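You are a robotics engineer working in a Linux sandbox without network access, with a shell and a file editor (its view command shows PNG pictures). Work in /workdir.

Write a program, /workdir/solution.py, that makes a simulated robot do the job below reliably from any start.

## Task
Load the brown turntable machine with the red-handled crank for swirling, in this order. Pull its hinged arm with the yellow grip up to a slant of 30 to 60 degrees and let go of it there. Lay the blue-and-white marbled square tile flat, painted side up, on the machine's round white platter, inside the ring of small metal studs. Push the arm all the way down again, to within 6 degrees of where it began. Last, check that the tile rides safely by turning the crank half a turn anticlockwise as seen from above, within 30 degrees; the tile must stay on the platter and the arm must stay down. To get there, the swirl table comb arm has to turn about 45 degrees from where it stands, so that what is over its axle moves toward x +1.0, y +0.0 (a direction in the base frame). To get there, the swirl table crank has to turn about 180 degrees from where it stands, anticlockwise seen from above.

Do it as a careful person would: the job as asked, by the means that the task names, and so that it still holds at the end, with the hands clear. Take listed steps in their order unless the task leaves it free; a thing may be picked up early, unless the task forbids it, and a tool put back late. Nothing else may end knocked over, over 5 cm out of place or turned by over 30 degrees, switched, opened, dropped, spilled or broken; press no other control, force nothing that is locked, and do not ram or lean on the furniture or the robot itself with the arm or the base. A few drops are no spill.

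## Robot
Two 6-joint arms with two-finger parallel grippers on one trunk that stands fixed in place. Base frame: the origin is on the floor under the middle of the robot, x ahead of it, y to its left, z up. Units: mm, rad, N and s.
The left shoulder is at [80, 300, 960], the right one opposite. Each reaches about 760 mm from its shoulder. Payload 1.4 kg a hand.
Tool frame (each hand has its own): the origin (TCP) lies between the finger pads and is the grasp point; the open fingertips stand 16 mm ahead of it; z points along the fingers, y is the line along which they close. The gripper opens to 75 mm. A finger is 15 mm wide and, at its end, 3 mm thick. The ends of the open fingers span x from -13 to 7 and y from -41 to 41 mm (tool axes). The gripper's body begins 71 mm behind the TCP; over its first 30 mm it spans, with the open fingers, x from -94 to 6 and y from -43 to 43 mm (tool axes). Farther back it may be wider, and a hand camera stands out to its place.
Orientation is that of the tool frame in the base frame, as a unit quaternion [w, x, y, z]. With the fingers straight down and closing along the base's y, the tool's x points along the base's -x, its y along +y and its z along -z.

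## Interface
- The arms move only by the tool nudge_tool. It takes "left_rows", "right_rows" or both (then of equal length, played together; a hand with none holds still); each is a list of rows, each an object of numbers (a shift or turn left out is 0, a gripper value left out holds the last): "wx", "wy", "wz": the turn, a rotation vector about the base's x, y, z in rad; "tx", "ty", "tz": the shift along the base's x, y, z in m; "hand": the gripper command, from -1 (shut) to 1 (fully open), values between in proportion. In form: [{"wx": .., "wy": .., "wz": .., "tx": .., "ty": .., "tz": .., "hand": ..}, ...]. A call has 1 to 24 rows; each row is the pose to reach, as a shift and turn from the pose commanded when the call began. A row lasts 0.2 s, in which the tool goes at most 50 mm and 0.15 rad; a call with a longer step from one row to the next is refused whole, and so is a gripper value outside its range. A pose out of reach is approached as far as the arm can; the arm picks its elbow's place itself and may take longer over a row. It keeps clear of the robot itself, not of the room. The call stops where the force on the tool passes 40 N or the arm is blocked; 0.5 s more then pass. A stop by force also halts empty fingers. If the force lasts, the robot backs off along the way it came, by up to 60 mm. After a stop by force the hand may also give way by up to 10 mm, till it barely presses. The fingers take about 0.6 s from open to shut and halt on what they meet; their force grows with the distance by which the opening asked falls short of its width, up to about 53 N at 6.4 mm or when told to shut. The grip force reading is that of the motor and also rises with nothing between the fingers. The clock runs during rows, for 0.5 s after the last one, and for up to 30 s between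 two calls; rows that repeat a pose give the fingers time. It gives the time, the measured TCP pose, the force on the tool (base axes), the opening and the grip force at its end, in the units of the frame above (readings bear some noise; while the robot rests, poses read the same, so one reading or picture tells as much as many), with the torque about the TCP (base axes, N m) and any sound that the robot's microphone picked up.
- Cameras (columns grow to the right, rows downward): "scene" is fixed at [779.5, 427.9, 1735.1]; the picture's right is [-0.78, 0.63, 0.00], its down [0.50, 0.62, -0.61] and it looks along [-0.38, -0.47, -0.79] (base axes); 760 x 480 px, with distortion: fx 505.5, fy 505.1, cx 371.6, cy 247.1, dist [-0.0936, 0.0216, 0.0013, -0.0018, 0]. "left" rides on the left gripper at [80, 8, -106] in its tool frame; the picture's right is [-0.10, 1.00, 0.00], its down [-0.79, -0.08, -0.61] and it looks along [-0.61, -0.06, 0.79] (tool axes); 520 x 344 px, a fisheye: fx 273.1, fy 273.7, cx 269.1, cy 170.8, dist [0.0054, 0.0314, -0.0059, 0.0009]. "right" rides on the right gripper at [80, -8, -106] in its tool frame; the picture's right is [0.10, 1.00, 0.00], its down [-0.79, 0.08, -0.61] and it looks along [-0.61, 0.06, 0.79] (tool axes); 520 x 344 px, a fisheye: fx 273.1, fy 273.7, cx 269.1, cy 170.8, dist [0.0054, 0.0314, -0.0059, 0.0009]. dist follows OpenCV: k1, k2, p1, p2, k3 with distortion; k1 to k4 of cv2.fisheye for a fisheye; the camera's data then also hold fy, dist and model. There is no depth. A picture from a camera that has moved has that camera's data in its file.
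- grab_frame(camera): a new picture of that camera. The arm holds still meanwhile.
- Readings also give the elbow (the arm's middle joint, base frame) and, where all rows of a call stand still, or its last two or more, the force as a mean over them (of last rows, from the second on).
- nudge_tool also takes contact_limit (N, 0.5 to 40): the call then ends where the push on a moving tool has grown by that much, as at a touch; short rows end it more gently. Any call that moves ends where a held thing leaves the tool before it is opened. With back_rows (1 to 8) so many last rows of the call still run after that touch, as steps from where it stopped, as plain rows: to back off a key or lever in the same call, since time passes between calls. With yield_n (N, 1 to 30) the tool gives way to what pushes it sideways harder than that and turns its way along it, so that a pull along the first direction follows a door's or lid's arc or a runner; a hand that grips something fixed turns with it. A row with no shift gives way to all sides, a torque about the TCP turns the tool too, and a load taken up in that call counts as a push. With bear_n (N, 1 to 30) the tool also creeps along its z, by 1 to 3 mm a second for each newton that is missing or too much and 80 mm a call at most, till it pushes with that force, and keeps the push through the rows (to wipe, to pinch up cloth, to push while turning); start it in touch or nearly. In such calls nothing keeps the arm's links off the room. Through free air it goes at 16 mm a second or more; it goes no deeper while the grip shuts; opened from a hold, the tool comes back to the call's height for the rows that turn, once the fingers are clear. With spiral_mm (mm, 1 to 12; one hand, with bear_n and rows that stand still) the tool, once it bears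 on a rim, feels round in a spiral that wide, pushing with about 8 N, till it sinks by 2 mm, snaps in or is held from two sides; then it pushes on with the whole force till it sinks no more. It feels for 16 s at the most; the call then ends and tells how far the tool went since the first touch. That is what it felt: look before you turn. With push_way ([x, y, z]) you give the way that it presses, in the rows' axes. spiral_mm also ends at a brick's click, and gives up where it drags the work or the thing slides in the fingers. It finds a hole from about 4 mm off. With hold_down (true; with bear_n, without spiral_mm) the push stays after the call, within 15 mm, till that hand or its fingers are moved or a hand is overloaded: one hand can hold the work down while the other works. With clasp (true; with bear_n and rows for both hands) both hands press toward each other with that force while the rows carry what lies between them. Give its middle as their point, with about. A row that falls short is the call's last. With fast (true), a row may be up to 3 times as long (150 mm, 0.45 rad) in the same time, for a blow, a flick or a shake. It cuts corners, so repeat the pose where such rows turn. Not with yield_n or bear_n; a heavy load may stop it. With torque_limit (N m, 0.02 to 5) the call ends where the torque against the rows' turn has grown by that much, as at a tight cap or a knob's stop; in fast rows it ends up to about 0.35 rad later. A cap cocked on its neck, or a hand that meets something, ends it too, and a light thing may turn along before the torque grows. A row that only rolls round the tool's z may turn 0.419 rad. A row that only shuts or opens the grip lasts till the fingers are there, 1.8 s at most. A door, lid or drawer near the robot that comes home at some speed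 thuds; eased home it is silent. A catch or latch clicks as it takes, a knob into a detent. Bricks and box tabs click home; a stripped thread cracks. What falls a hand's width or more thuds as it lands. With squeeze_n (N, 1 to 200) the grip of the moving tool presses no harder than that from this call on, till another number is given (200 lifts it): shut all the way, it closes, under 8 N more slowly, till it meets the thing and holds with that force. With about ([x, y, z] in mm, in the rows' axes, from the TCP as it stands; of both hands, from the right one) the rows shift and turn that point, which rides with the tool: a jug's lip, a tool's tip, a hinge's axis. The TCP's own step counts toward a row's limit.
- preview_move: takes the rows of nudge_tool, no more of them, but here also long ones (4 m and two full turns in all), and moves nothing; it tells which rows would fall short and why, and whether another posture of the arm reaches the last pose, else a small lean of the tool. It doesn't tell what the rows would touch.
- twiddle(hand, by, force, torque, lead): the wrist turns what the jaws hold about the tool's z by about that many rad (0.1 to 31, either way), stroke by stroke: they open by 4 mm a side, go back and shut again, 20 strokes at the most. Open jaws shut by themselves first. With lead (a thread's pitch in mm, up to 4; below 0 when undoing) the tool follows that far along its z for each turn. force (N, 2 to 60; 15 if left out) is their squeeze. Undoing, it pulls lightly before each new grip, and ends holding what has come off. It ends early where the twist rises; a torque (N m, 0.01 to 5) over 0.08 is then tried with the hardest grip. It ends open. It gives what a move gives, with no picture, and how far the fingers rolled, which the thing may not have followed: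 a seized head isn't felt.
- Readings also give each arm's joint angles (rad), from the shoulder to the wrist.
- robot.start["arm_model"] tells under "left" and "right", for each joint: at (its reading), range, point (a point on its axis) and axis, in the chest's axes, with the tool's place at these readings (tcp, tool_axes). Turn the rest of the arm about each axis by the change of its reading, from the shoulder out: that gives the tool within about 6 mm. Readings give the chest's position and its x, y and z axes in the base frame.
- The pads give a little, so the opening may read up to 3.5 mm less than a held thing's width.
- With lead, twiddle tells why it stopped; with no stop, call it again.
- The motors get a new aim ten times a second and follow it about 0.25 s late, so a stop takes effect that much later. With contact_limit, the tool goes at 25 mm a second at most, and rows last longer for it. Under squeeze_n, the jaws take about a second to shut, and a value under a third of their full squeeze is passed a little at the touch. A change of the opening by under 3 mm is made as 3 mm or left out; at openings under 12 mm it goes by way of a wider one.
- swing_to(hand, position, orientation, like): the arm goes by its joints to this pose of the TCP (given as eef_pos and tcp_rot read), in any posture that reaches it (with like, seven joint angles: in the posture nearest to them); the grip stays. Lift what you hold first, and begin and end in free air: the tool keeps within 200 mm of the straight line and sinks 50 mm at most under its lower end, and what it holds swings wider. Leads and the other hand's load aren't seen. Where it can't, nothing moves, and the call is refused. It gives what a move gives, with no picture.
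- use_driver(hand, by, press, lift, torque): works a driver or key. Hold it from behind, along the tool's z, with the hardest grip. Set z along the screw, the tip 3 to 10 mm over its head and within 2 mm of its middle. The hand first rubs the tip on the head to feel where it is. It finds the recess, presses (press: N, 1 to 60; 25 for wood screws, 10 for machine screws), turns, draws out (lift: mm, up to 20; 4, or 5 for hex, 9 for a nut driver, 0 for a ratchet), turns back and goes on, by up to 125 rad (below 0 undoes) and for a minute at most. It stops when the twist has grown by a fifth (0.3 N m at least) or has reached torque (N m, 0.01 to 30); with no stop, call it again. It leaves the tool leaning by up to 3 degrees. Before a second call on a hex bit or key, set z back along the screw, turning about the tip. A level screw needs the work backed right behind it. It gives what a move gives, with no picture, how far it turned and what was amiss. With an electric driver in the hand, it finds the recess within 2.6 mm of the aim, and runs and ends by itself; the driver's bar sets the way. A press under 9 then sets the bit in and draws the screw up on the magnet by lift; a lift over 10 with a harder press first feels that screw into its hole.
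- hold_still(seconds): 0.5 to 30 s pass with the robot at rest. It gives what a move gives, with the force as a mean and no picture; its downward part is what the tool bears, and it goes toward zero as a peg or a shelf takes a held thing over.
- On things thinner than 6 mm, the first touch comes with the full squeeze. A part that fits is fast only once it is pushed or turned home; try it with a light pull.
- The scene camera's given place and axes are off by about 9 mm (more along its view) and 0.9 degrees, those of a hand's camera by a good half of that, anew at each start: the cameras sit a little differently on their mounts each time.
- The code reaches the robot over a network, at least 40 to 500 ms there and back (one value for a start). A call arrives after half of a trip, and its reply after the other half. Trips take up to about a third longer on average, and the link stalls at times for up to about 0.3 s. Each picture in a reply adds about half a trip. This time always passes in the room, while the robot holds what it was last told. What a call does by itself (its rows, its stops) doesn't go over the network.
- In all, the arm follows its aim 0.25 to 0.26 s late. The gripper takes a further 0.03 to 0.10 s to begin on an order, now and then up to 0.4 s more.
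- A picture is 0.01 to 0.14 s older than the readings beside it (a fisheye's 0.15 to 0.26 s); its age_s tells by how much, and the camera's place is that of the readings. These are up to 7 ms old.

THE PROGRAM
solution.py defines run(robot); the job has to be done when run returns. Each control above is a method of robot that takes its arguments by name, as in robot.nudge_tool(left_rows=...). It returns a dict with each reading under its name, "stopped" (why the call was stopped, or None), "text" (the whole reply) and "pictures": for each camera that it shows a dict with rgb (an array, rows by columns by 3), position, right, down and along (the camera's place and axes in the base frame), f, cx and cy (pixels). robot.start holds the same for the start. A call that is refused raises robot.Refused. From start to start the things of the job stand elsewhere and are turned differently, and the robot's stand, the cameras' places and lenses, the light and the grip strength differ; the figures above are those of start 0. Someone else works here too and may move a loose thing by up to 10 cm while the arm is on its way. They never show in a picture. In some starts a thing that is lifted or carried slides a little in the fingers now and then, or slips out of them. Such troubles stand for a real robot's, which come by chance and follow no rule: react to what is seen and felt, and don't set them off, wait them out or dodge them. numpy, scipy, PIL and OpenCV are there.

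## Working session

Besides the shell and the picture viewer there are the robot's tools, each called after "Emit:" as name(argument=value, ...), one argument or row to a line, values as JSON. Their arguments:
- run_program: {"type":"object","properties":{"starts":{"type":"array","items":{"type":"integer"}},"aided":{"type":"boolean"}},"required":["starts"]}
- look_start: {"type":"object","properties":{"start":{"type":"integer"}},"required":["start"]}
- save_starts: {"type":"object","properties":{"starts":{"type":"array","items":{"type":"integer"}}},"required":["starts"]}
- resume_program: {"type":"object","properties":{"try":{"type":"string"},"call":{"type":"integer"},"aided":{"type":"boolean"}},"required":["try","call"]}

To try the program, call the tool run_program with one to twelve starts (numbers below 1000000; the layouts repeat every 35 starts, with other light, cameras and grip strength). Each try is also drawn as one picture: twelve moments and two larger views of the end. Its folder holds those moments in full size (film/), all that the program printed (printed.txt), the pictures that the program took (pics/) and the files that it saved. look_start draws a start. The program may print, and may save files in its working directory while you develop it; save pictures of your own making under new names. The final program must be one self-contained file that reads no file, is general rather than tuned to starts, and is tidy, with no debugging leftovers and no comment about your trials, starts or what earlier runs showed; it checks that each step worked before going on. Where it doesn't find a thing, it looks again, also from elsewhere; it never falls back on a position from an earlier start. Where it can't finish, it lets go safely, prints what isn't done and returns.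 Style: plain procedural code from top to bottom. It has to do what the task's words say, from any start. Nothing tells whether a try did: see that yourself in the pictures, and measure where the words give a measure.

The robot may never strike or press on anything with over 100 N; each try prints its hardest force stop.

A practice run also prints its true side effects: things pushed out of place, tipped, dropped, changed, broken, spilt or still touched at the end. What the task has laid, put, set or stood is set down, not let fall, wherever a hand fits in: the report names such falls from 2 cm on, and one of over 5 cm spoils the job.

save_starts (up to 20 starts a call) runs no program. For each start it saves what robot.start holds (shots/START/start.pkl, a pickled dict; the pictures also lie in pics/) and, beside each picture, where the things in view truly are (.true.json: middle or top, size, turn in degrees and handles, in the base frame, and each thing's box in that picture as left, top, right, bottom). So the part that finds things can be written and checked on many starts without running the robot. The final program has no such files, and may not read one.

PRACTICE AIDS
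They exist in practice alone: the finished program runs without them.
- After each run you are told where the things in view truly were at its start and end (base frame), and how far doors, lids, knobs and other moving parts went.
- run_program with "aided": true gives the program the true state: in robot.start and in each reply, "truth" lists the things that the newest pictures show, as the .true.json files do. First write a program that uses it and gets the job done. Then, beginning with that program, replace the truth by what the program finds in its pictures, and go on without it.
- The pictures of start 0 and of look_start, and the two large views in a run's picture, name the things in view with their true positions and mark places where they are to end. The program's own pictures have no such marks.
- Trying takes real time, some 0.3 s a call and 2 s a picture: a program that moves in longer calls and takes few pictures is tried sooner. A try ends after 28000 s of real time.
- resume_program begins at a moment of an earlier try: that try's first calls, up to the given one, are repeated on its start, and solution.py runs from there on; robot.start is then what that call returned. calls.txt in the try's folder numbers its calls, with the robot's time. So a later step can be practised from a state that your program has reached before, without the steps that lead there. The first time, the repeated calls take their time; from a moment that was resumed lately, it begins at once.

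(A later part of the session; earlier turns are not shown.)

Emit:
run_program(
  starts=[7012,7013,7014,7015,7016,7017,7018,7019,7020,7021,7022,7023],
)

```text
start 7012: the program ran to its end; ended at 250 s after 137 calls; force stops 0; side effects: none; picture: runs/025_start7012/film.png
truly, at the start (base frame, mm): swirl table comb arm middle [616.0, 0.0, 982.0], turned to -0.0 degrees (shut 0.0, open 95.0); ceramic tile middle [430.0, 220.0, 887.0], turned -180.0 degrees; swirl table platter top top [560.0, 0.0, 925.0], turned -90.0 degrees; swirl table crank middle [460.0, -231.0, 935.0], turned to 0.0 degrees (shut 0.0, open 360.0); spin art machine speed dial middle [359.0, 500.0, 948.0], turned to 0.0 degrees (shut 0.0, open 120.0); spin art machine lid middle [594.0, 499.0, 1076.0], turned to -0.0 degrees (shut 0.0, open 100.0); spin art machine platter middle [600.0, 500.0, 1033.0], turned to 0.0 degrees (shut 0.0, open 360.0); tilt table deck middle [568.0, -550.0, 1008.0], turned to 0.0 degrees (shut 0.0, open 28.0); swirl table platter middle [560.0, 0.0, 919.0], turned to 0.0 degrees (shut 0.0, open 360.0)
truly, at the end (base frame, mm): swirl table comb arm middle [616.0, 0.0, 982.0], turned to -0.0 degrees (shut 0.0, open 95.0); ceramic tile middle [556.0, -6.0, 928.0], turned -107.0 degrees; swirl table platter top top [560.0, 0.0, 925.0], turned -1.0 degrees; swirl table crank middle [460.0, -213.0, 935.0], turned to 178.0 degrees (shut 0.0, open 360.0); spin art machine power switch middle [358.0, 380.0, 943.0], turned to -0.0 degrees (shut 0.0, open 50.0); swirl table platter middle [560.0, 0.0, 919.0], turned to 89.0 degrees (shut 0.0, open 360.0); spin art machine speed dial middle [359.0, 500.0, 948.0], turned to 0.0 degrees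 (shut 0.0, open 120.0); tilt table deck middle [568.0, -550.0, 1008.0], turned to 0.0 degrees (shut 0.0, open 28.0); spin art machine lid middle [594.0, 499.0, 1076.0], turned to -0.0 degrees (shut 0.0, open 100.0); spin art machine platter middle [600.0, 500.0, 1033.0], turned to 0.0 degrees (shut 0.0, open 360.0)
truly, parts that move: swirl table comb arm turns from 0 (shut) to 95 (open) degrees: -0 at the start, -0 to 41.1 on the way, -0 at the end; swirl table crank turns from 0 (shut) to 360 (open) degrees: 0 at the start, -0.1 to 178 on the way, 178 at the end; spin art machine speed dial turns from 0 (shut) to 120 (open) degrees: 0 at the start, 0 to 0 on the way, 0 at the end; spin art machine lid turns from 0 (shut) to 100 (open) degrees: -0 at the start, -0 to -0 on the way, -0 at the end; spin art machine platter turns from 0 (shut) to 360 (open) degrees: 0 at the start, 0 to 0 on the way, 0 at the end; tilt table deck turns from 0 (shut) to 28 (open) degrees: 0 at the start, 0 to 0 on the way, 0 at the end; swirl table platter turns from 0 (shut) to 360 (open) degrees: 0 at the start, 0 to 89 on the way, 89 at the end; spin art machine power switch turns from 0 (shut) to 50 (open) degrees: -0 at the start, -0 to -0 on the way, -0 at the end
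Done: the tile is on the platter, the arm is down and the crank has made half a turn.

start 7013: the program ran to its end; ended at 215 s after 139 calls; force stops 0; side effects: none; picture: runs/025_start7013/film.png
truly, at the start (base frame, mm): swirl table comb arm middle [666.0, 50.0, 982.0], turned to -0.0 degrees (shut 0.0, open 95.0); ceramic tile middle [478.0, 270.0, 887.0], turned -180.0 degrees; swirl table platter top top [610.0, 50.0, 925.0], turned -90.0 degrees; swirl table crank middle [510.0, -181.0, 935.0], turned to 0.0 degrees (shut 0.0, open 360.0); spin art machine power switch middle [408.0, 430.0, 943.0], turned to -0.0 degrees (shut 0.0, open 50.0); spin art machine speed dial middle [409.0, 550.0, 948.0], turned to 0.0 degrees (shut 0.0, open 120.0); tilt table deck middle [618.0, -500.0, 1008.0], turned to 0.0 degrees (shut 0.0, open 28.0); swirl table platter middle [610.0, 50.0, 919.0], turned to 0.0 degrees (shut 0.0, open 360.0); spin art machine platter middle [650.0, 550.0, 1033.0], turned to 0.0 degrees (shut 0.0, open 360.0)
truly, at the end (base frame, mm): swirl table comb arm middle [666.0, 50.0, 982.0], turned to -0.0 degrees (shut 0.0, open 95.0); ceramic tile middle [603.0, 49.0, 928.0], turned -108.0 degrees; swirl table platter top top [610.0, 50.0, 925.0], turned -3.0 degrees; swirl table crank middle [511.0, -163.0, 935.0], turned to 173.4 degrees (shut 0.0, open 360.0); spin art machine power switch middle [408.0, 430.0, 943.0], turned to -0.0 degrees (shut 0.0, open 50.0); swirl table platter middle [610.0, 50.0, 919.0], turned to 86.7 degrees (shut 0.0, open 360.0); spin art machine speed dial middle [409.0, 550.0, 948.0], turned to 0.0 degrees (shut 0.0, open 120.0); tilt table deck middle [618.0, -500.0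, 1008.0], turned to 0.0 degrees (shut 0.0, open 28.0); spin art machine lid middle [644.0, 549.0, 1076.0], turned to -0.0 degrees (shut 0.0, open 100.0); spin art machine platter middle [650.0, 550.0, 1033.0], turned to 0.0 degrees (shut 0.0, open 360.0)
truly, parts that move: swirl table comb arm turns from 0 (shut) to 95 (open) degrees: -0 at the start, -0 to 41.7 on the way, -0 at the end; swirl table crank turns from 0 (shut) to 360 (open) degrees: 0 at the start, 0 to 173.4 on the way, 173.4 at the end; spin art machine power switch turns from 0 (shut) to 50 (open) degrees: -0 at the start, -0 to -0 on the way, -0 at the end; spin art machine speed dial turns from 0 (shut) to 120 (open) degrees: 0 at the start, 0 to 0 on the way, 0 at the end; tilt table deck turns from 0 (shut) to 28 (open) degrees: 0 at the start, 0 to 0 on the way, 0 at the end; swirl table platter turns from 0 (shut) to 360 (open) degrees: 0 at the start, 0 to 86.7 on the way, 86.7 at the end; spin art machine platter turns from 0 (shut) to 360 (open) degrees: 0 at the start, 0 to 0 on the way, 0 at the end; spin art machine lid turns from 0 (shut) to 100 (open) degrees: -0 at the start, -0 to -0 on the way, -0 at the end
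Done: the tile is on the platter, the arm is down and the crank has made half a turn.

start 7014: the program ran to its end; ended at 207 s after 150 calls; force stops 0; side effects: none; picture: runs/025_start7014/film.png
truly, at the start (base frame, mm): swirl table comb arm middle [616.0, 50.0, 982.0], turned to -0.0 degrees (shut 0.0, open 95.0); ceramic tile middle [439.0, 270.0, 887.0], turned -180.0 degrees; swirl table platter top top [560.0, 50.0, 925.0], turned -90.0 degrees; swirl table crank middle [460.0, -181.0, 935.0], turned to 0.0 degrees (shut 0.0, open 360.0); spin art machine power switch middle [358.0, 430.0, 943.0], turned to -0.0 degrees (shut 0.0, open 50.0); swirl table platter middle [560.0, 50.0, 919.0], turned to 0.0 degrees (shut 0.0, open 360.0); tilt table deck middle [568.0, -500.0, 1008.0], turned to 0.0 degrees (shut 0.0, open 28.0)
truly, at the end (base frame, mm): swirl table comb arm middle [616.0, 50.0, 982.0], turned to -0.0 degrees (shut 0.0, open 95.0); ceramic tile middle [568.0, 42.0, 928.0], turned -106.0 degrees; swirl table platter top top [560.0, 50.0, 925.0], turned -2.0 degrees; swirl table crank middle [461.0, -163.0, 935.0], turned to 176.1 degrees (shut 0.0, open 360.0); spin art machine power switch middle [358.0, 430.0, 943.0], turned to -0.0 degrees (shut 0.0, open 50.0); swirl table platter middle [560.0, 50.0, 919.0], turned to 88.1 degrees (shut 0.0, open 360.0); spin art machine speed dial middle [359.0, 550.0, 948.0], turned to 0.0 degrees (shut 0.0, open 120.0); tilt table deck middle [568.0, -500.0, 1008.0], turned to 0.0 degrees (shut 0.0, open 28.0); spin art machine lid middle [594.0, 549.0, 1076.0], turned to -0.0 degrees (shut 0.0, open 100.0); spin art machine platter middle [600.0, 550.0,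 1033.0], turned to 0.0 degrees (shut 0.0, open 360.0)
truly, parts that move: swirl table comb arm turns from 0 (shut) to 95 (open) degrees: -0 at the start, -0 to 40.5 on the way, -0 at the end; swirl table crank turns from 0 (shut) to 360 (open) degrees: 0 at the start, -0.1 to 176.1 on the way, 176.1 at the end; spin art machine power switch turns from 0 (shut) to 50 (open) degrees: -0 at the start, -0 to -0 on the way, -0 at the end; swirl table platter turns from 0 (shut) to 360 (open) degrees: 0 at the start, 0 to 88.1 on the way, 88.1 at the end; tilt table deck turns from 0 (shut) to 28 (open) degrees: 0 at the start, 0 to 0 on the way, 0 at the end; spin art machine lid turns from 0 (shut) to 100 (open) degrees: -0 at the start, -0 to -0 on the way, -0 at the end; spin art machine platter turns from 0 (shut) to 360 (open) degrees: 0 at the start, 0 to 0 on the way, 0 at the end; spin art machine speed dial turns from 0 (shut) to 120 (open) degrees: 0 at the start, 0 to 0 on the way, 0 at the end
Done: the tile is on the platter, the arm is down and the crank has made half a turn.

start 7015: the program ran to its end; ended at 245 s after 138 calls; force stops 0; side effects: none; picture: runs/025_start7015/film.png
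truly, at the start (base frame, mm): swirl table comb arm middle [666.0, 100.0, 982.0], turned to -0.0 degrees (shut 0.0, open 95.0); ceramic tile middle [480.0, 319.0, 887.0], turned -88.0 degrees; swirl table platter top top [610.0, 100.0, 925.0], turned -90.0 degrees; swirl table crank middle [510.0, -131.0, 935.0], turned to 0.0 degrees (shut 0.0, open 360.0); spin art machine power switch middle [408.0, 480.0, 943.0], turned to -0.0 degrees (shut 0.0, open 50.0); spin art machine speed dial middle [409.0, 600.0, 948.0], turned to 0.0 degrees (shut 0.0, open 120.0); swirl table platter middle [610.0, 100.0, 919.0], turned to 0.0 degrees (shut 0.0, open 360.0); tilt table deck middle [618.0, -450.0, 1008.0], turned to 0.0 degrees (shut 0.0, open 28.0)
truly, at the end (base frame, mm): swirl table comb arm middle [666.0, 100.0, 982.0], turned to -0.0 degrees (shut 0.0, open 95.0); ceramic tile middle [614.0, 96.0, 928.0], turned -11.0 degrees; swirl table platter top top [610.0, 100.0, 925.0], turned -1.0 degrees; swirl table crank middle [510.0, -113.0, 935.0], turned to 178.1 degrees (shut 0.0, open 360.0); spin art machine power switch middle [408.0, 480.0, 943.0], turned to -0.0 degrees (shut 0.0, open 50.0); swirl table platter middle [610.0, 100.0, 919.0], turned to 89.0 degrees (shut 0.0, open 360.0); spin art machine speed dial middle [409.0, 600.0, 948.0], turned to 0.0 degrees (shut 0.0, open 120.0); tilt table deck middle [618.0, -450.0, 1008.0], turned to 0.0 degrees (shut 0.0, open 28.0); spin art machine lid middle [644.0, 599.0, 1076.0], turned to -0.0 degrees (shut 0.0, open 100.0); spin art machine platter middle [650.0, 600.0, 1033.0], turned to 0.0 degrees (shut 0.0, open 360.0)
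truly, parts that move: swirl table comb arm turns from 0 (shut) to 95 (open) degrees: -0 at the start, -0 to 41.9 on the way, -0 at the end; swirl table crank turns from 0 (shut) to 360 (open) degrees: 0 at the start, 0 to 178.1 on the way, 178.1 at the end; spin art machine power switch turns from 0 (shut) to 50 (open) degrees: -0 at the start, -0 to -0 on the way, -0 at the end; spin art machine speed dial turns from 0 (shut) to 120 (open) degrees: 0 at the start, 0 to 0 on the way, 0 at the end; swirl table platter turns from 0 (shut) to 360 (open) degrees: 0 at the start, 0 to 89 on the way, 89 at the end; tilt table deck turns from 0 (shut) to 28 (open) degrees: 0 at the start, 0 to 0 on the way, 0 at the end; spin art machine lid turns from 0 (shut) to 100 (open) degrees: -0 at the start, -0 to -0 on the way, -0 at the end; spin art machine platter turns from 0 (shut) to 360 (open) degrees: 0 at the start, 0 to 0 on the way, 0 at the end
Done: the tile is on the platter, the arm is down and the crank has made half a turn.

start 7016: the program ran to its end; ended at 184 s after 135 calls; force stops 0; side effects: none; picture: runs/025_start7016/film.png
truly, at the start (base frame, mm): swirl table comb arm middle [616.0, 50.0, 982.0], turned to -0.0 degrees (shut 0.0, open 95.0); ceramic tile middle [419.0, 270.0, 887.0], turned -180.0 degrees; swirl table platter top top [560.0, 50.0, 925.0], turned -90.0 degrees; swirl table crank middle [460.0, -181.0, 935.0], turned to 0.0 degrees (shut 0.0, open 360.0); spin art machine power switch middle [358.0, 430.0, 943.0], turned to -0.0 degrees (shut 0.0, open 50.0); swirl table platter middle [560.0, 50.0, 919.0], turned to 0.0 degrees (shut 0.0, open 360.0); tilt table deck middle [568.0, -500.0, 1008.0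], turned to 0.0 degrees (shut 0.0, open 28.0)
truly, at the end (base frame, mm): swirl table comb arm middle [616.0, 50.0, 982.0], turned to -0.0 degrees (shut 0.0, open 95.0); ceramic tile middle [558.0, 44.0, 928.0], turned -107.0 degrees; swirl table platter top top [560.0, 50.0, 925.0], turned -2.0 degrees; swirl table crank middle [460.0, -163.0, 935.0], turned to 176.9 degrees (shut 0.0, open 360.0); spin art machine power switch middle [358.0, 430.0, 943.0], turned to -0.0 degrees (shut 0.0, open 50.0); swirl table platter middle [560.0, 50.0, 919.0], turned to 88.4 degrees (shut 0.0, open 360.0); spin art machine speed dial middle [359.0, 550.0, 948.0], turned to 0.0 degrees (shut 0.0, open 120.0); tilt table deck middle [568.0, -500.0, 1008.0], turned to 0.0 degrees (shut 0.0, open 28.0); spin art machine lid middle [594.0, 549.0, 1076.0], turned to -0.0 degrees (shut 0.0, open 100.0); spin art machine platter middle [600.0, 550.0, 1033.0], turned to 0.0 degrees (shut 0.0, open 360.0)
truly, parts that move: swirl table comb arm turns from 0 (shut) to 95 (open) degrees: -0 at the start, -0 to 41.1 on the way, -0 at the end; swirl table crank turns from 0 (shut) to 360 (open) degrees: 0 at the start, -0.2 to 176.9 on the way, 176.9 at the end; spin art machine power switch turns from 0 (shut) to 50 (open) degrees: -0 at the start, -0 to -0 on the way, -0 at the end; swirl table platter turns from 0 (shut) to 360 (open) degrees: 0 at the start, -0.1 to 88.4 on the way, 88.4 at the end; tilt table deck turns from 0 (shut) to 28 (open) degrees: 0 at the start, 0 to 0 on the way, 0 at the end; spin art machine platter turns from 0 (shut) to 360 (open) degrees: 0 at the start, 0 to 0 on the way, 0 at the end; spin art machine lid turns from 0 (shut) to 100 (open) degrees: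 -0 at the start, -0 to -0 on the way, -0 at the end; spin art machine speed dial turns from 0 (shut) to 120 (open) degrees: 0 at the start, 0 to 0 on the way, 0 at the end
Done: the tile is on the platter, the arm is down and the crank has made half a turn.

start 7017: the program ran to its end; ended at 192 s after 137 calls; force stops 0; side effects: none; picture: runs/025_start7017/film.png
truly, at the start (base frame, mm): swirl table comb arm middle [666.0, 50.0, 982.0], turned to -0.0 degrees (shut 0.0, open 95.0); ceramic tile middle [427.0, 270.0, 887.0], turned -88.0 degrees; swirl table platter top top [610.0, 50.0, 925.0], turned -90.0 degrees; swirl table crank middle [510.0, -181.0, 935.0], turned to 0.0 degrees (shut 0.0, open 360.0); spin art machine power switch middle [408.0, 430.0, 943.0], turned to -0.0 degrees (shut 0.0, open 50.0); spin art machine speed dial middle [409.0, 550.0, 948.0], turned to 0.0 degrees (shut 0.0, open 120.0); tilt table deck middle [618.0, -500.0, 1008.0], turned to 0.0 degrees (shut 0.0, open 28.0); swirl table platter middle [610.0, 50.0, 919.0], turned to 0.0 degrees (shut 0.0, open 360.0)
truly, at the end (base frame, mm): swirl table comb arm middle [666.0, 50.0, 982.0], turned to -0.0 degrees (shut 0.0, open 95.0); ceramic tile middle [612.0, 44.0, 928.0], turned -15.0 degrees; swirl table platter top top [610.0, 50.0, 925.0], turned -3.0 degrees; swirl table crank middle [511.0, -163.0, 935.0], turned to 173.3 degrees (shut 0.0, open 360.0); spin art machine power switch middle [408.0, 430.0, 943.0], turned to -0.0 degrees (shut 0.0, open 50.0); swirl table platter middle [610.0, 50.0, 919.0], turned to 86.7 degrees (shut 0.0, open 360.0); spin art machine speed dial middle [409.0, 550.0, 948.0], turned to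 0.0 degrees (shut 0.0, open 120.0); tilt table deck middle [618.0, -500.0, 1008.0], turned to 0.0 degrees (shut 0.0, open 28.0); spin art machine lid middle [644.0, 549.0, 1076.0], turned to -0.0 degrees (shut 0.0, open 100.0); spin art machine platter middle [650.0, 550.0, 1033.0], turned to 0.0 degrees (shut 0.0, open 360.0)
truly, parts that move: swirl table comb arm turns from 0 (shut) to 95 (open) degrees: -0 at the start, -0 to 38.8 on the way, -0 at the end; swirl table crank turns from 0 (shut) to 360 (open) degrees: 0 at the start, 0 to 173.4 on the way, 173.3 at the end; spin art machine power switch turns from 0 (shut) to 50 (open) degrees: -0 at the start, -0 to -0 on the way, -0 at the end; spin art machine speed dial turns from 0 (shut) to 120 (open) degrees: 0 at the start, 0 to 0 on the way, 0 at the end; tilt table deck turns from 0 (shut) to 28 (open) degrees: 0 at the start, 0 to 0 on the way, 0 at the end; swirl table platter turns from 0 (shut) to 360 (open) degrees: 0 at the start, 0 to 86.7 on the way, 86.7 at the end; spin art machine platter turns from 0 (shut) to 360 (open) degrees: 0 at the start, 0 to 0 on the way, 0 at the end; spin art machine lid turns from 0 (shut) to 100 (open) degrees: -0 at the start, -0 to -0 on the way, -0 at the end
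Done: the tile is on the platter, the arm is down and the crank has made half a turn.

start 7018: the program ran to its end; ended at 225 s after 139 calls; force stops 0; side effects: none; picture: runs/025_start7018/film.png
truly, at the start (base frame, mm): swirl table comb arm middle [666.0, 0.0, 982.0], turned to -0.0 degrees (shut 0.0, open 95.0); ceramic tile middle [477.0, 220.0, 887.0], turned -180.0 degrees; swirl table platter top top [610.0, 0.0, 925.0], turned -90.0 degrees; swirl table crank middle [510.0, -231.0, 935.0], turned to 0.0 degrees (shut 0.0, open 360.0); spin art machine power switch middle [408.0, 380.0, 943.0], turned to -0.0 degrees (shut 0.0, open 50.0); spin art machine speed dial middle [409.0, 500.0, 948.0], turned to 0.0 degrees (shut 0.0, open 120.0); tilt table deck middle [618.0, -550.0, 1008.0], turned to 0.0 degrees (shut 0.0, open 28.0); spin art machine platter middle [650.0, 500.0, 1033.0], turned to 0.0 degrees (shut 0.0, open 360.0); swirl table platter middle [610.0, 0.0, 919.0], turned to 0.0 degrees (shut 0.0, open 360.0); spin art machine lid middle [644.0, 499.0, 1076.0], turned to -0.0 degrees (shut 0.0, open 100.0)
truly, at the end (base frame, mm): swirl table comb arm middle [666.0, 0.0, 982.0], turned to -0.0 degrees (shut 0.0, open 95.0); ceramic tile middle [610.0, -4.0, 928.0], turned -108.0 degrees; swirl table platter top top [610.0, 0.0, 925.0], turned -1.0 degrees; swirl table crank middle [510.0, -213.0, 935.0], turned to 177.6 degrees (shut 0.0, open 360.0); spin art machine power switch middle [408.0, 380.0, 943.0], turned to -0.0 degrees (shut 0.0, open 50.0); swirl table platter middle [610.0, 0.0, 919.0], turned to 88.8 degrees (shut 0.0, open 360.0); spin art machine speed dial middle [409.0, 500.0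, 948.0], turned to 0.0 degrees (shut 0.0, open 120.0); tilt table deck middle [618.0, -550.0, 1008.0], turned to 0.0 degrees (shut 0.0, open 28.0); spin art machine lid middle [644.0, 499.0, 1076.0], turned to -0.0 degrees (shut 0.0, open 100.0); spin art machine platter middle [650.0, 500.0, 1033.0], turned to 0.0 degrees (shut 0.0, open 360.0)
truly, parts that move: swirl table comb arm turns from 0 (shut) to 95 (open) degrees: -0 at the start, -0 to 41.8 on the way, -0 at the end; swirl table crank turns from 0 (shut) to 360 (open) degrees: 0 at the start, 0 to 177.6 on the way, 177.6 at the end; spin art machine power switch turns from 0 (shut) to 50 (open) degrees: -0 at the start, -0 to -0 on the way, -0 at the end; spin art machine speed dial turns from 0 (shut) to 120 (open) degrees: 0 at the start, 0 to 0 on the way, 0 at the end; tilt table deck turns from 0 (shut) to 28 (open) degrees: 0 at the start, 0 to 0 on the way, 0 at the end; spin art machine platter turns from 0 (shut) to 360 (open) degrees: 0 at the start, 0 to 0 on the way, 0 at the end; swirl table platter turns from 0 (shut) to 360 (open) degrees: 0 at the start, 0 to 88.8 on the way, 88.8 at the end; spin art machine lid turns from 0 (shut) to 100 (open) degrees: -0 at the start, -0 to -0 on the way, -0 at the end
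Done: the tile is on the platter, the arm is down and the crank has made half a turn.

start 7019: the program ran to its end; ended at 230 s after 141 calls; force stops 0; side effects: none; picture: runs/025_start7019/film.png
truly, at the start (base frame, mm): swirl table comb arm middle [666.0, 0.0, 982.0], turned to -0.0 degrees (shut 0.0, open 95.0); ceramic tile middle [495.0, 220.0, 887.0], turned -180.0 degrees; swirl table platter top top [610.0, 0.0, 925.0], turned -90.0 degrees; swirl table crank middle [510.0, -231.0, 935.0], turned to 0.0 degrees (shut 0.0, open 360.0); spin art machine speed dial middle [409.0, 500.0, 948.0], turned to 0.0 degrees (shut 0.0, open 120.0); tilt table deck middle [618.0, -550.0, 1008.0], turned to 0.0 degrees (shut 0.0, open 28.0); spin art machine platter middle [650.0, 500.0, 1033.0], turned to 0.0 degrees (shut 0.0, open 360.0); swirl table platter middle [610.0, 0.0, 919.0], turned to 0.0 degrees (shut 0.0, open 360.0); spin art machine lid middle [644.0, 499.0, 1076.0], turned to -0.0 degrees (shut 0.0, open 100.0)
truly, at the end (base frame, mm): swirl table comb arm middle [666.0, 0.0, 982.0], turned to -0.0 degrees (shut 0.0, open 95.0); ceramic tile middle [618.0, 9.0, 928.0], turned -107.0 degrees; swirl table platter top top [610.0, 0.0, 925.0], turned -2.0 degrees; swirl table crank middle [511.0, -213.0, 935.0], turned to 176.7 degrees (shut 0.0, open 360.0); spin art machine power switch middle [408.0, 380.0, 943.0], turned to -0.0 degrees (shut 0.0, open 50.0); swirl table platter middle [610.0, 0.0, 919.0], turned to 88.3 degrees (shut 0.0, open 360.0); spin art machine speed dial middle [409.0, 500.0, 948.0], turned to 0.0 degrees (shut 0.0, open 120.0); tilt table deck middle [618.0, -550.0, 1008.0],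 turned to 0.0 degrees (shut 0.0, open 28.0); spin art machine lid middle [644.0, 499.0, 1076.0], turned to -0.0 degrees (shut 0.0, open 100.0); spin art machine platter middle [650.0, 500.0, 1033.0], turned to 0.0 degrees (shut 0.0, open 360.0)
truly, parts that move: swirl table comb arm turns from 0 (shut) to 95 (open) degrees: -0 at the start, -0 to 40.5 on the way, -0 at the end; swirl table crank turns from 0 (shut) to 360 (open) degrees: 0 at the start, 0 to 176.7 on the way, 176.7 at the end; spin art machine speed dial turns from 0 (shut) to 120 (open) degrees: 0 at the start, 0 to 0 on the way, 0 at the end; tilt table deck turns from 0 (shut) to 28 (open) degrees: 0 at the start, 0 to 0 on the way, 0 at the end; spin art machine platter turns from 0 (shut) to 360 (open) degrees: 0 at the start, 0 to 0 on the way, 0 at the end; swirl table platter turns from 0 (shut) to 360 (open) degrees: 0 at the start, 0 to 88.3 on the way, 88.3 at the end; spin art machine lid turns from 0 (shut) to 100 (open) degrees: -0 at the start, -0 to -0 on the way, -0 at the end; spin art machine power switch turns from 0 (shut) to 50 (open) degrees: -0 at the start, -0 to -0 on the way, -0 at the end
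Done: the tile is on the platter, the arm is down and the crank has made half a turn.

start 7020: the program ran to its end; ended at 185 s after 135 calls; force stops 0; side effects: none; picture: runs/025_start7020/film.png
truly, at the start (base frame, mm): swirl table comb arm middle [666.0, 0.0, 982.0], turned to -0.0 degrees (shut 0.0, open 95.0); ceramic tile middle [480.0, 220.0, 887.0], turned -180.0 degrees; swirl table platter top top [610.0, 0.0, 925.0], turned -90.0 degrees; swirl table crank middle [510.0, -231.0, 935.0], turned to 0.0 degrees (shut 0.0, open 360.0); spin art machine power switch middle [408.0, 380.0, 943.0], turned to -0.0 degrees (shut 0.0, open 50.0); spin art machine speed dial middle [409.0, 500.0, 948.0], turned to 0.0 degrees (shut 0.0, open 120.0); tilt table deck middle [618.0, -550.0, 1008.0], turned to 0.0 degrees (shut 0.0, open 28.0); spin art machine platter middle [650.0, 500.0, 1033.0], turned to 0.0 degrees (shut 0.0, open 360.0); swirl table platter middle [610.0, 0.0, 919.0], turned to 0.0 degrees (shut 0.0, open 360.0); spin art machine lid middle [644.0, 499.0, 1076.0], turned to -0.0 degrees (shut 0.0, open 100.0)
truly, at the end (base frame, mm): swirl table comb arm middle [666.0, 0.0, 982.0], turned to -0.0 degrees (shut 0.0, open 95.0); ceramic tile middle [609.0, 2.0, 928.0], turned -107.0 degrees; swirl table platter top top [610.0, 0.0, 925.0], turned -1.0 degrees; swirl table crank middle [510.0, -213.0, 935.0], turned to 177.8 degrees (shut 0.0, open 360.0); spin art machine power switch middle [408.0, 380.0, 943.0], turned to -0.0 degrees (shut 0.0, open 50.0); swirl table platter middle [610.0, 0.0, 919.0], turned to 88.9 degrees (shut 0.0, open 360.0); spin art machine speed dial middle [409.0, 500.0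, 948.0], turned to 0.0 degrees (shut 0.0, open 120.0); tilt table deck middle [618.0, -550.0, 1008.0], turned to 0.0 degrees (shut 0.0, open 28.0); spin art machine lid middle [644.0, 499.0, 1076.0], turned to -0.0 degrees (shut 0.0, open 100.0); spin art machine platter middle [650.0, 500.0, 1033.0], turned to 0.0 degrees (shut 0.0, open 360.0)
truly, parts that move: swirl table comb arm turns from 0 (shut) to 95 (open) degrees: -0 at the start, -0 to 43 on the way, -0 at the end; swirl table crank turns from 0 (shut) to 360 (open) degrees: 0 at the start, -0.3 to 177.8 on the way, 177.8 at the end; spin art machine power switch turns from 0 (shut) to 50 (open) degrees: -0 at the start, -0 to -0 on the way, -0 at the end; spin art machine speed dial turns from 0 (shut) to 120 (open) degrees: 0 at the start, 0 to 0 on the way, 0 at the end; tilt table deck turns from 0 (shut) to 28 (open) degrees: 0 at the start, 0 to 0 on the way, 0 at the end; spin art machine platter turns from 0 (shut) to 360 (open) degrees: 0 at the start, 0 to 0 on the way, 0 at the end; swirl table platter turns from 0 (shut) to 360 (open) degrees: 0 at the start, -0.1 to 88.9 on the way, 88.9 at the end; spin art machine lid turns from 0 (shut) to 100 (open) degrees: -0 at the start, -0 to -0 on the way, -0 at the end
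Done: the tile is on the platter, the arm is down and the crank has made half a turn.

start 7021: the program ran to its end; ended at 191 s after 134 calls; force stops 0; side effects: none; picture: runs/025_start7021/film.png
truly, at the start (base frame, mm): swirl table comb arm middle [616.0, 0.0, 982.0], turned to -0.0 degrees (shut 0.0, open 95.0); ceramic tile middle [431.0, 220.0, 887.0], turned -180.0 degrees; swirl table platter top top [560.0, 0.0, 925.0], turned -90.0 degrees; swirl table crank middle [460.0, -231.0, 935.0], turned to 0.0 degrees (shut 0.0, open 360.0); spin art machine speed dial middle [359.0, 500.0, 948.0], turned to 0.0 degrees (shut 0.0, open 120.0); spin art machine power switch middle [358.0, 380.0, 943.0], turned to -0.0 degrees (shut 0.0, open 50.0); spin art machine lid middle [594.0, 499.0, 1076.0], turned to -0.0 degrees (shut 0.0, open 100.0); spin art machine platter middle [600.0, 500.0, 1033.0], turned to 0.0 degrees (shut 0.0, open 360.0); tilt table deck middle [568.0, -550.0, 1008.0], turned to 0.0 degrees (shut 0.0, open 28.0); swirl table platter middle [560.0, 0.0, 919.0], turned to 0.0 degrees (shut 0.0, open 360.0)
truly, at the end (base frame, mm): swirl table comb arm middle [616.0, 0.0, 982.0], turned to -0.0 degrees (shut 0.0, open 95.0); ceramic tile middle [560.0, -4.0, 928.0], turned -106.0 degrees; swirl table platter top top [560.0, 0.0, 925.0], turned -1.0 degrees; swirl table crank middle [460.0, -213.0, 935.0], turned to 178.4 degrees (shut 0.0, open 360.0); spin art machine power switch middle [358.0, 380.0, 943.0], turned to -0.0 degrees (shut 0.0, open 50.0); swirl table platter middle [560.0, 0.0, 919.0], turned to 89.2 degrees (shut 0.0, open 360.0); spin art machine speed dial middle [359.0, 500.0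, 948.0], turned to 0.0 degrees (shut 0.0, open 120.0); tilt table deck middle [568.0, -550.0, 1008.0], turned to 0.0 degrees (shut 0.0, open 28.0); spin art machine lid middle [594.0, 499.0, 1076.0], turned to -0.0 degrees (shut 0.0, open 100.0); spin art machine platter middle [600.0, 500.0, 1033.0], turned to 0.0 degrees (shut 0.0, open 360.0)
truly, parts that move: swirl table comb arm turns from 0 (shut) to 95 (open) degrees: -0 at the start, -0 to 40.7 on the way, -0 at the end; swirl table crank turns from 0 (shut) to 360 (open) degrees: 0 at the start, -0.5 to 178.4 on the way, 178.4 at the end; spin art machine speed dial turns from 0 (shut) to 120 (open) degrees: 0 at the start, 0 to 0 on the way, 0 at the end; spin art machine power switch turns from 0 (shut) to 50 (open) degrees: -0 at the start, -0 to -0 on the way, -0 at the end; spin art machine lid turns from 0 (shut) to 100 (open) degrees: -0 at the start, -0 to -0 on the way, -0 at the end; spin art machine platter turns from 0 (shut) to 360 (open) degrees: 0 at the start, 0 to 0 on the way, 0 at the end; tilt table deck turns from 0 (shut) to 28 (open) degrees: 0 at the start, 0 to 0 on the way, 0 at the end; swirl table platter turns from 0 (shut) to 360 (open) degrees: 0 at the start, -0.3 to 89.2 on the way, 89.2 at the end
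Done: the tile is on the platter, the arm is down and the crank has made half a turn.

start 7022: the program ran to its end; ended at 217 s after 152 calls; force stops 0; side effects: none; picture: runs/025_start7022/film.png
truly, at the start (base frame, mm): swirl table comb arm middle [666.0, 100.0, 982.0], turned to -0.0 degrees (shut 0.0, open 95.0); ceramic tile middle [464.0, 320.0, 887.0], turned -180.0 degrees; swirl table platter top top [610.0, 100.0, 925.0], turned -90.0 degrees; swirl table crank middle [510.0, -131.0, 935.0], turned to 0.0 degrees (shut 0.0, open 360.0); spin art machine power switch middle [408.0, 480.0, 943.0], turned to -0.0 degrees (shut 0.0, open 50.0); spin art machine speed dial middle [409.0, 600.0, 948.0], turned to 0.0 degrees (shut 0.0, open 120.0); tilt table deck middle [618.0, -450.0, 1008.0], turned to 0.0 degrees (shut 0.0, open 28.0); swirl table platter middle [610.0, 100.0, 919.0], turned to 0.0 degrees (shut 0.0, open 360.0)
truly, at the end (base frame, mm): swirl table comb arm middle [666.0, 100.0, 982.0], turned to -0.0 degrees (shut 0.0, open 95.0); ceramic tile middle [613.0, 113.0, 928.0], turned -104.0 degrees; swirl table platter top top [610.0, 100.0, 925.0], turned -2.0 degrees; swirl table crank middle [511.0, -113.0, 935.0], turned to 175.1 degrees (shut 0.0, open 360.0); spin art machine power switch middle [408.0, 480.0, 943.0], turned to -0.0 degrees (shut 0.0, open 50.0); swirl table platter middle [610.0, 100.0, 919.0], turned to 87.6 degrees (shut 0.0, open 360.0); spin art machine speed dial middle [409.0, 600.0, 948.0], turned to 0.0 degrees (shut 0.0, open 120.0); tilt table deck middle [618.0, -450.0, 1008.0], turned to 0.0 degrees (shut 0.0, open 28.0); spin art machine lid middle [644.0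, 599.0, 1076.0], turned to -0.0 degrees (shut 0.0, open 100.0); spin art machine platter middle [650.0, 600.0, 1033.0], turned to 0.0 degrees (shut 0.0, open 360.0)
truly, parts that move: swirl table comb arm turns from 0 (shut) to 95 (open) degrees: -0 at the start, -0 to 40.7 on the way, -0 at the end; swirl table crank turns from 0 (shut) to 360 (open) degrees: 0 at the start, -1.8 to 175.2 on the way, 175.1 at the end; spin art machine power switch turns from 0 (shut) to 50 (open) degrees: -0 at the start, -0 to -0 on the way, -0 at the end; spin art machine speed dial turns from 0 (shut) to 120 (open) degrees: 0 at the start, 0 to 0 on the way, 0 at the end; tilt table deck turns from 0 (shut) to 28 (open) degrees: 0 at the start, 0 to 0 on the way, 0 at the end; swirl table platter turns from 0 (shut) to 360 (open) degrees: 0 at the start, -0.9 to 87.6 on the way, 87.6 at the end; spin art machine lid turns from 0 (shut) to 100 (open) degrees: -0 at the start, -0 to -0 on the way, -0 at the end; spin art machine platter turns from 0 (shut) to 360 (open) degrees: 0 at the start, 0 to 0 on the way, 0 at the end
Done: the tile is on the platter, the arm is down and the crank has made half a turn.

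start 7023: the program ran to its end; ended at 192 s after 138 calls; force stops 0; side effects: none; picture: runs/025_start7023/film.png
truly, at the start (base frame, mm): swirl table comb arm middle [616.0, 50.0, 982.0], turned to -0.0 degrees (shut 0.0, open 95.0); ceramic tile middle [422.0, 270.0, 887.0], turned -180.0 degrees; swirl table platter top top [560.0, 50.0, 925.0], turned -90.0 degrees; swirl table crank middle [460.0, -181.0, 935.0], turned to 0.0 degrees (shut 0.0, open 360.0); spin art machine power switch middle [358.0, 430.0, 943.0], turned to -0.0 degrees (shut 0.0, open 50.0); swirl table platter middle [560.0, 50.0, 919.0], turned to 0.0 degrees (shut 0.0, open 360.0); tilt table deck middle [568.0, -500.0, 1008.0], turned to 0.0 degrees (shut 0.0, open 28.0)
truly, at the end (base frame, mm): swirl table comb arm middle [616.0, 50.0, 982.0], turned to -0.0 degrees (shut 0.0, open 95.0); ceramic tile middle [561.0, 54.0, 928.0], turned -107.0 degrees; swirl table platter top top [560.0, 50.0, 925.0], turned -1.0 degrees; swirl table crank middle [460.0, -163.0, 935.0], turned to 177.7 degrees (shut 0.0, open 360.0); spin art machine power switch middle [358.0, 430.0, 943.0], turned to -0.0 degrees (shut 0.0, open 50.0); swirl table platter middle [560.0, 50.0, 919.0], turned to 88.9 degrees (shut 0.0, open 360.0); spin art machine speed dial middle [359.0, 550.0, 948.0], turned to 0.0 degrees (shut 0.0, open 120.0); tilt table deck middle [568.0, -500.0, 1008.0], turned to 0.0 degrees (shut 0.0, open 28.0); spin art machine lid middle [594.0, 549.0, 1076.0], turned to -0.0 degrees (shut 0.0, open 100.0); spin art machine platter middle [600.0, 550.0, 1033.0], turned to 0.0 degrees (shut 0.0, open 360.0)
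truly, parts that move: swirl table comb arm turns from 0 (shut) to 95 (open) degrees: -0 at the start, -0 to 42.2 on the way, -0 at the end; swirl table crank turns from 0 (shut) to 360 (open) degrees: 0 at the start, -0.1 to 177.7 on the way, 177.7 at the end; spin art machine power switch turns from 0 (shut) to 50 (open) degrees: -0 at the start, -0 to -0 on the way, -0 at the end; swirl table platter turns from 0 (shut) to 360 (open) degrees: 0 at the start, 0 to 88.9 on the way, 88.9 at the end; tilt table deck turns from 0 (shut) to 28 (open) degrees: 0 at the start, 0 to 0 on the way, 0 at the end; spin art machine lid turns from 0 (shut) to 100 (open) degrees: -0 at the start, -0 to -0 on the way, -0 at the end; spin art machine platter turns from 0 (shut) to 360 (open) degrees: 0 at the start, 0 to 0 on the way, 0 at the end; spin art machine speed dial turns from 0 (shut) to 120 (open) degrees: 0 at the start, 0 to 0 on the way, 0 at the end
Done: the tile is on the platter, the arm is down and the crank has made half a turn.
```

View /workdir/runs/025_start7022/film.png

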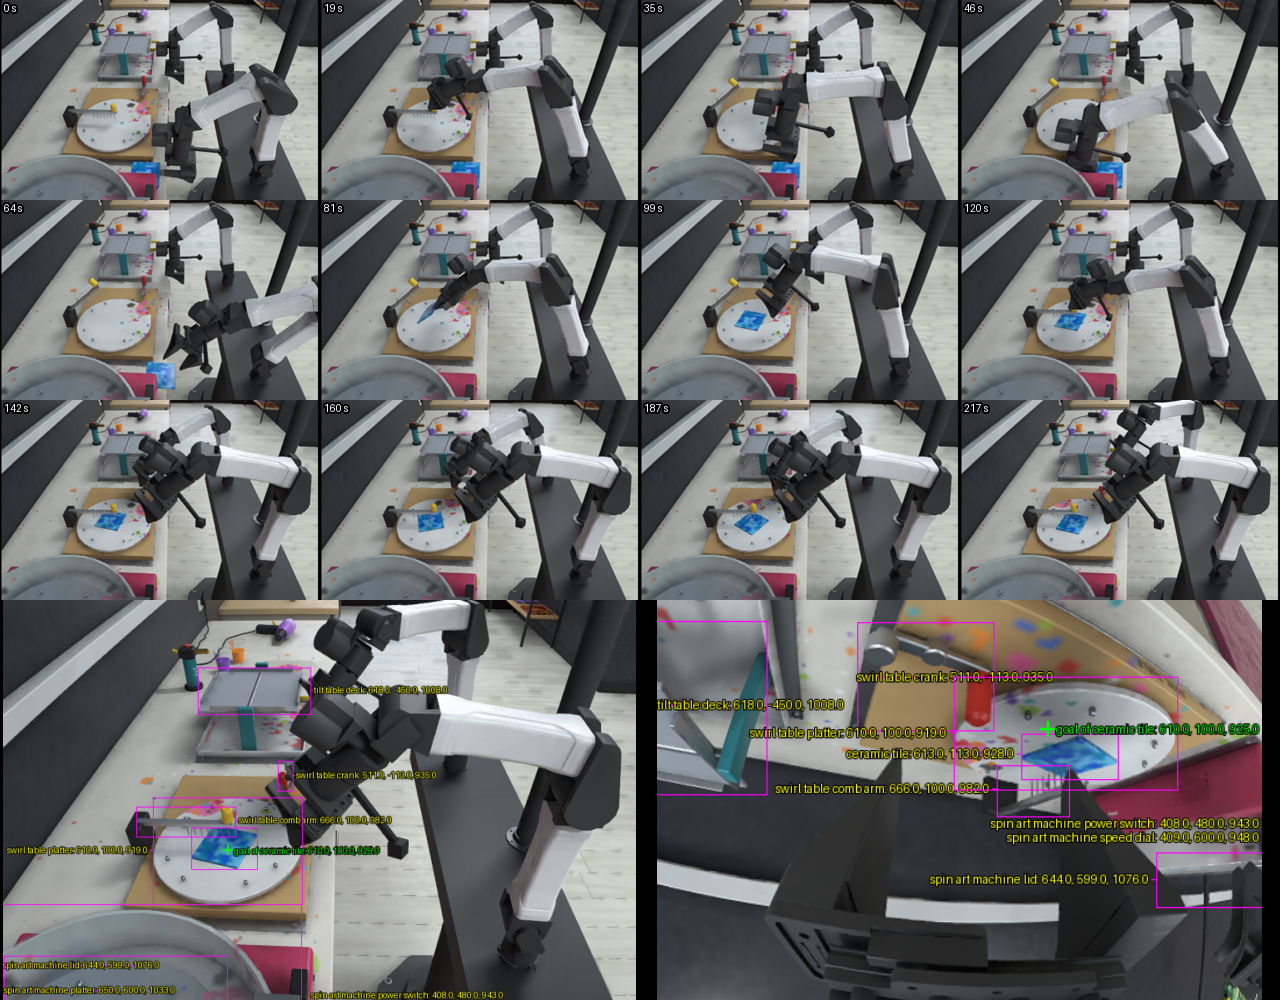

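```bash
cd /workdir/runs; for s in 7014 7022 7016; do echo $s; awk '{c=substr($4,1,1); if($4=="grab_frame")c="P"; if($4=="preview_move")c="v"; if($4=="hold_still")c=""; if($4=="nudge_tool")c="."; printf "%s", c; if(c=="P")printf "%s ", $1}' 025_start$s/calls.txt; echo; done; ls 025_start7022/pics | grep png | tr '\n' ' '
```

```text
7014
.P3 .P6 .P9 .P12 .......P21 .P24 v............P39 .P42 ..................P62 .P65 .P68 ...........P81 .P84 .P87 .P90 .P93 ........P103 .P106 ........P116 .P119 ..........P131 .P134 ........P144 .P147 .P150 
7022
.P3 .P6 .P9 .P12 .......P21 .P24 v................P43 .P46 ..................P66 .P69 .P72 ...........P85 .P88 .P91 .P94 .P97 .......P106 .P109 .........P120 .P123 ........P133 .P136 ........P146 .P149 .P152 
7016
.P3 .P6 .P9 .P12 .......P21 .P24 v.............P40 .P43 ...............P60 .P63 .P66 ...........P79 .P82 .P85 .P88 .P91 ........P101 .P104 ........P114 .P117 ..........P129 .P132 .P135 
000_left.png 000_right.png 000_scene.png 003_left.png 007_left.png 010_left.png 014_left.png 026_left.png 029_left.png 053_left.png 057_left.png 083_left.png 086_left.png 090_left.png 106_left.png 109_right.png 113_right.png 116_right.png 119_right.png 130_right.png 133_right.png 146_right.png 149_right.png 161_right.png 164_right.png 176_right.png 179_left.png 182_left.png 
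```

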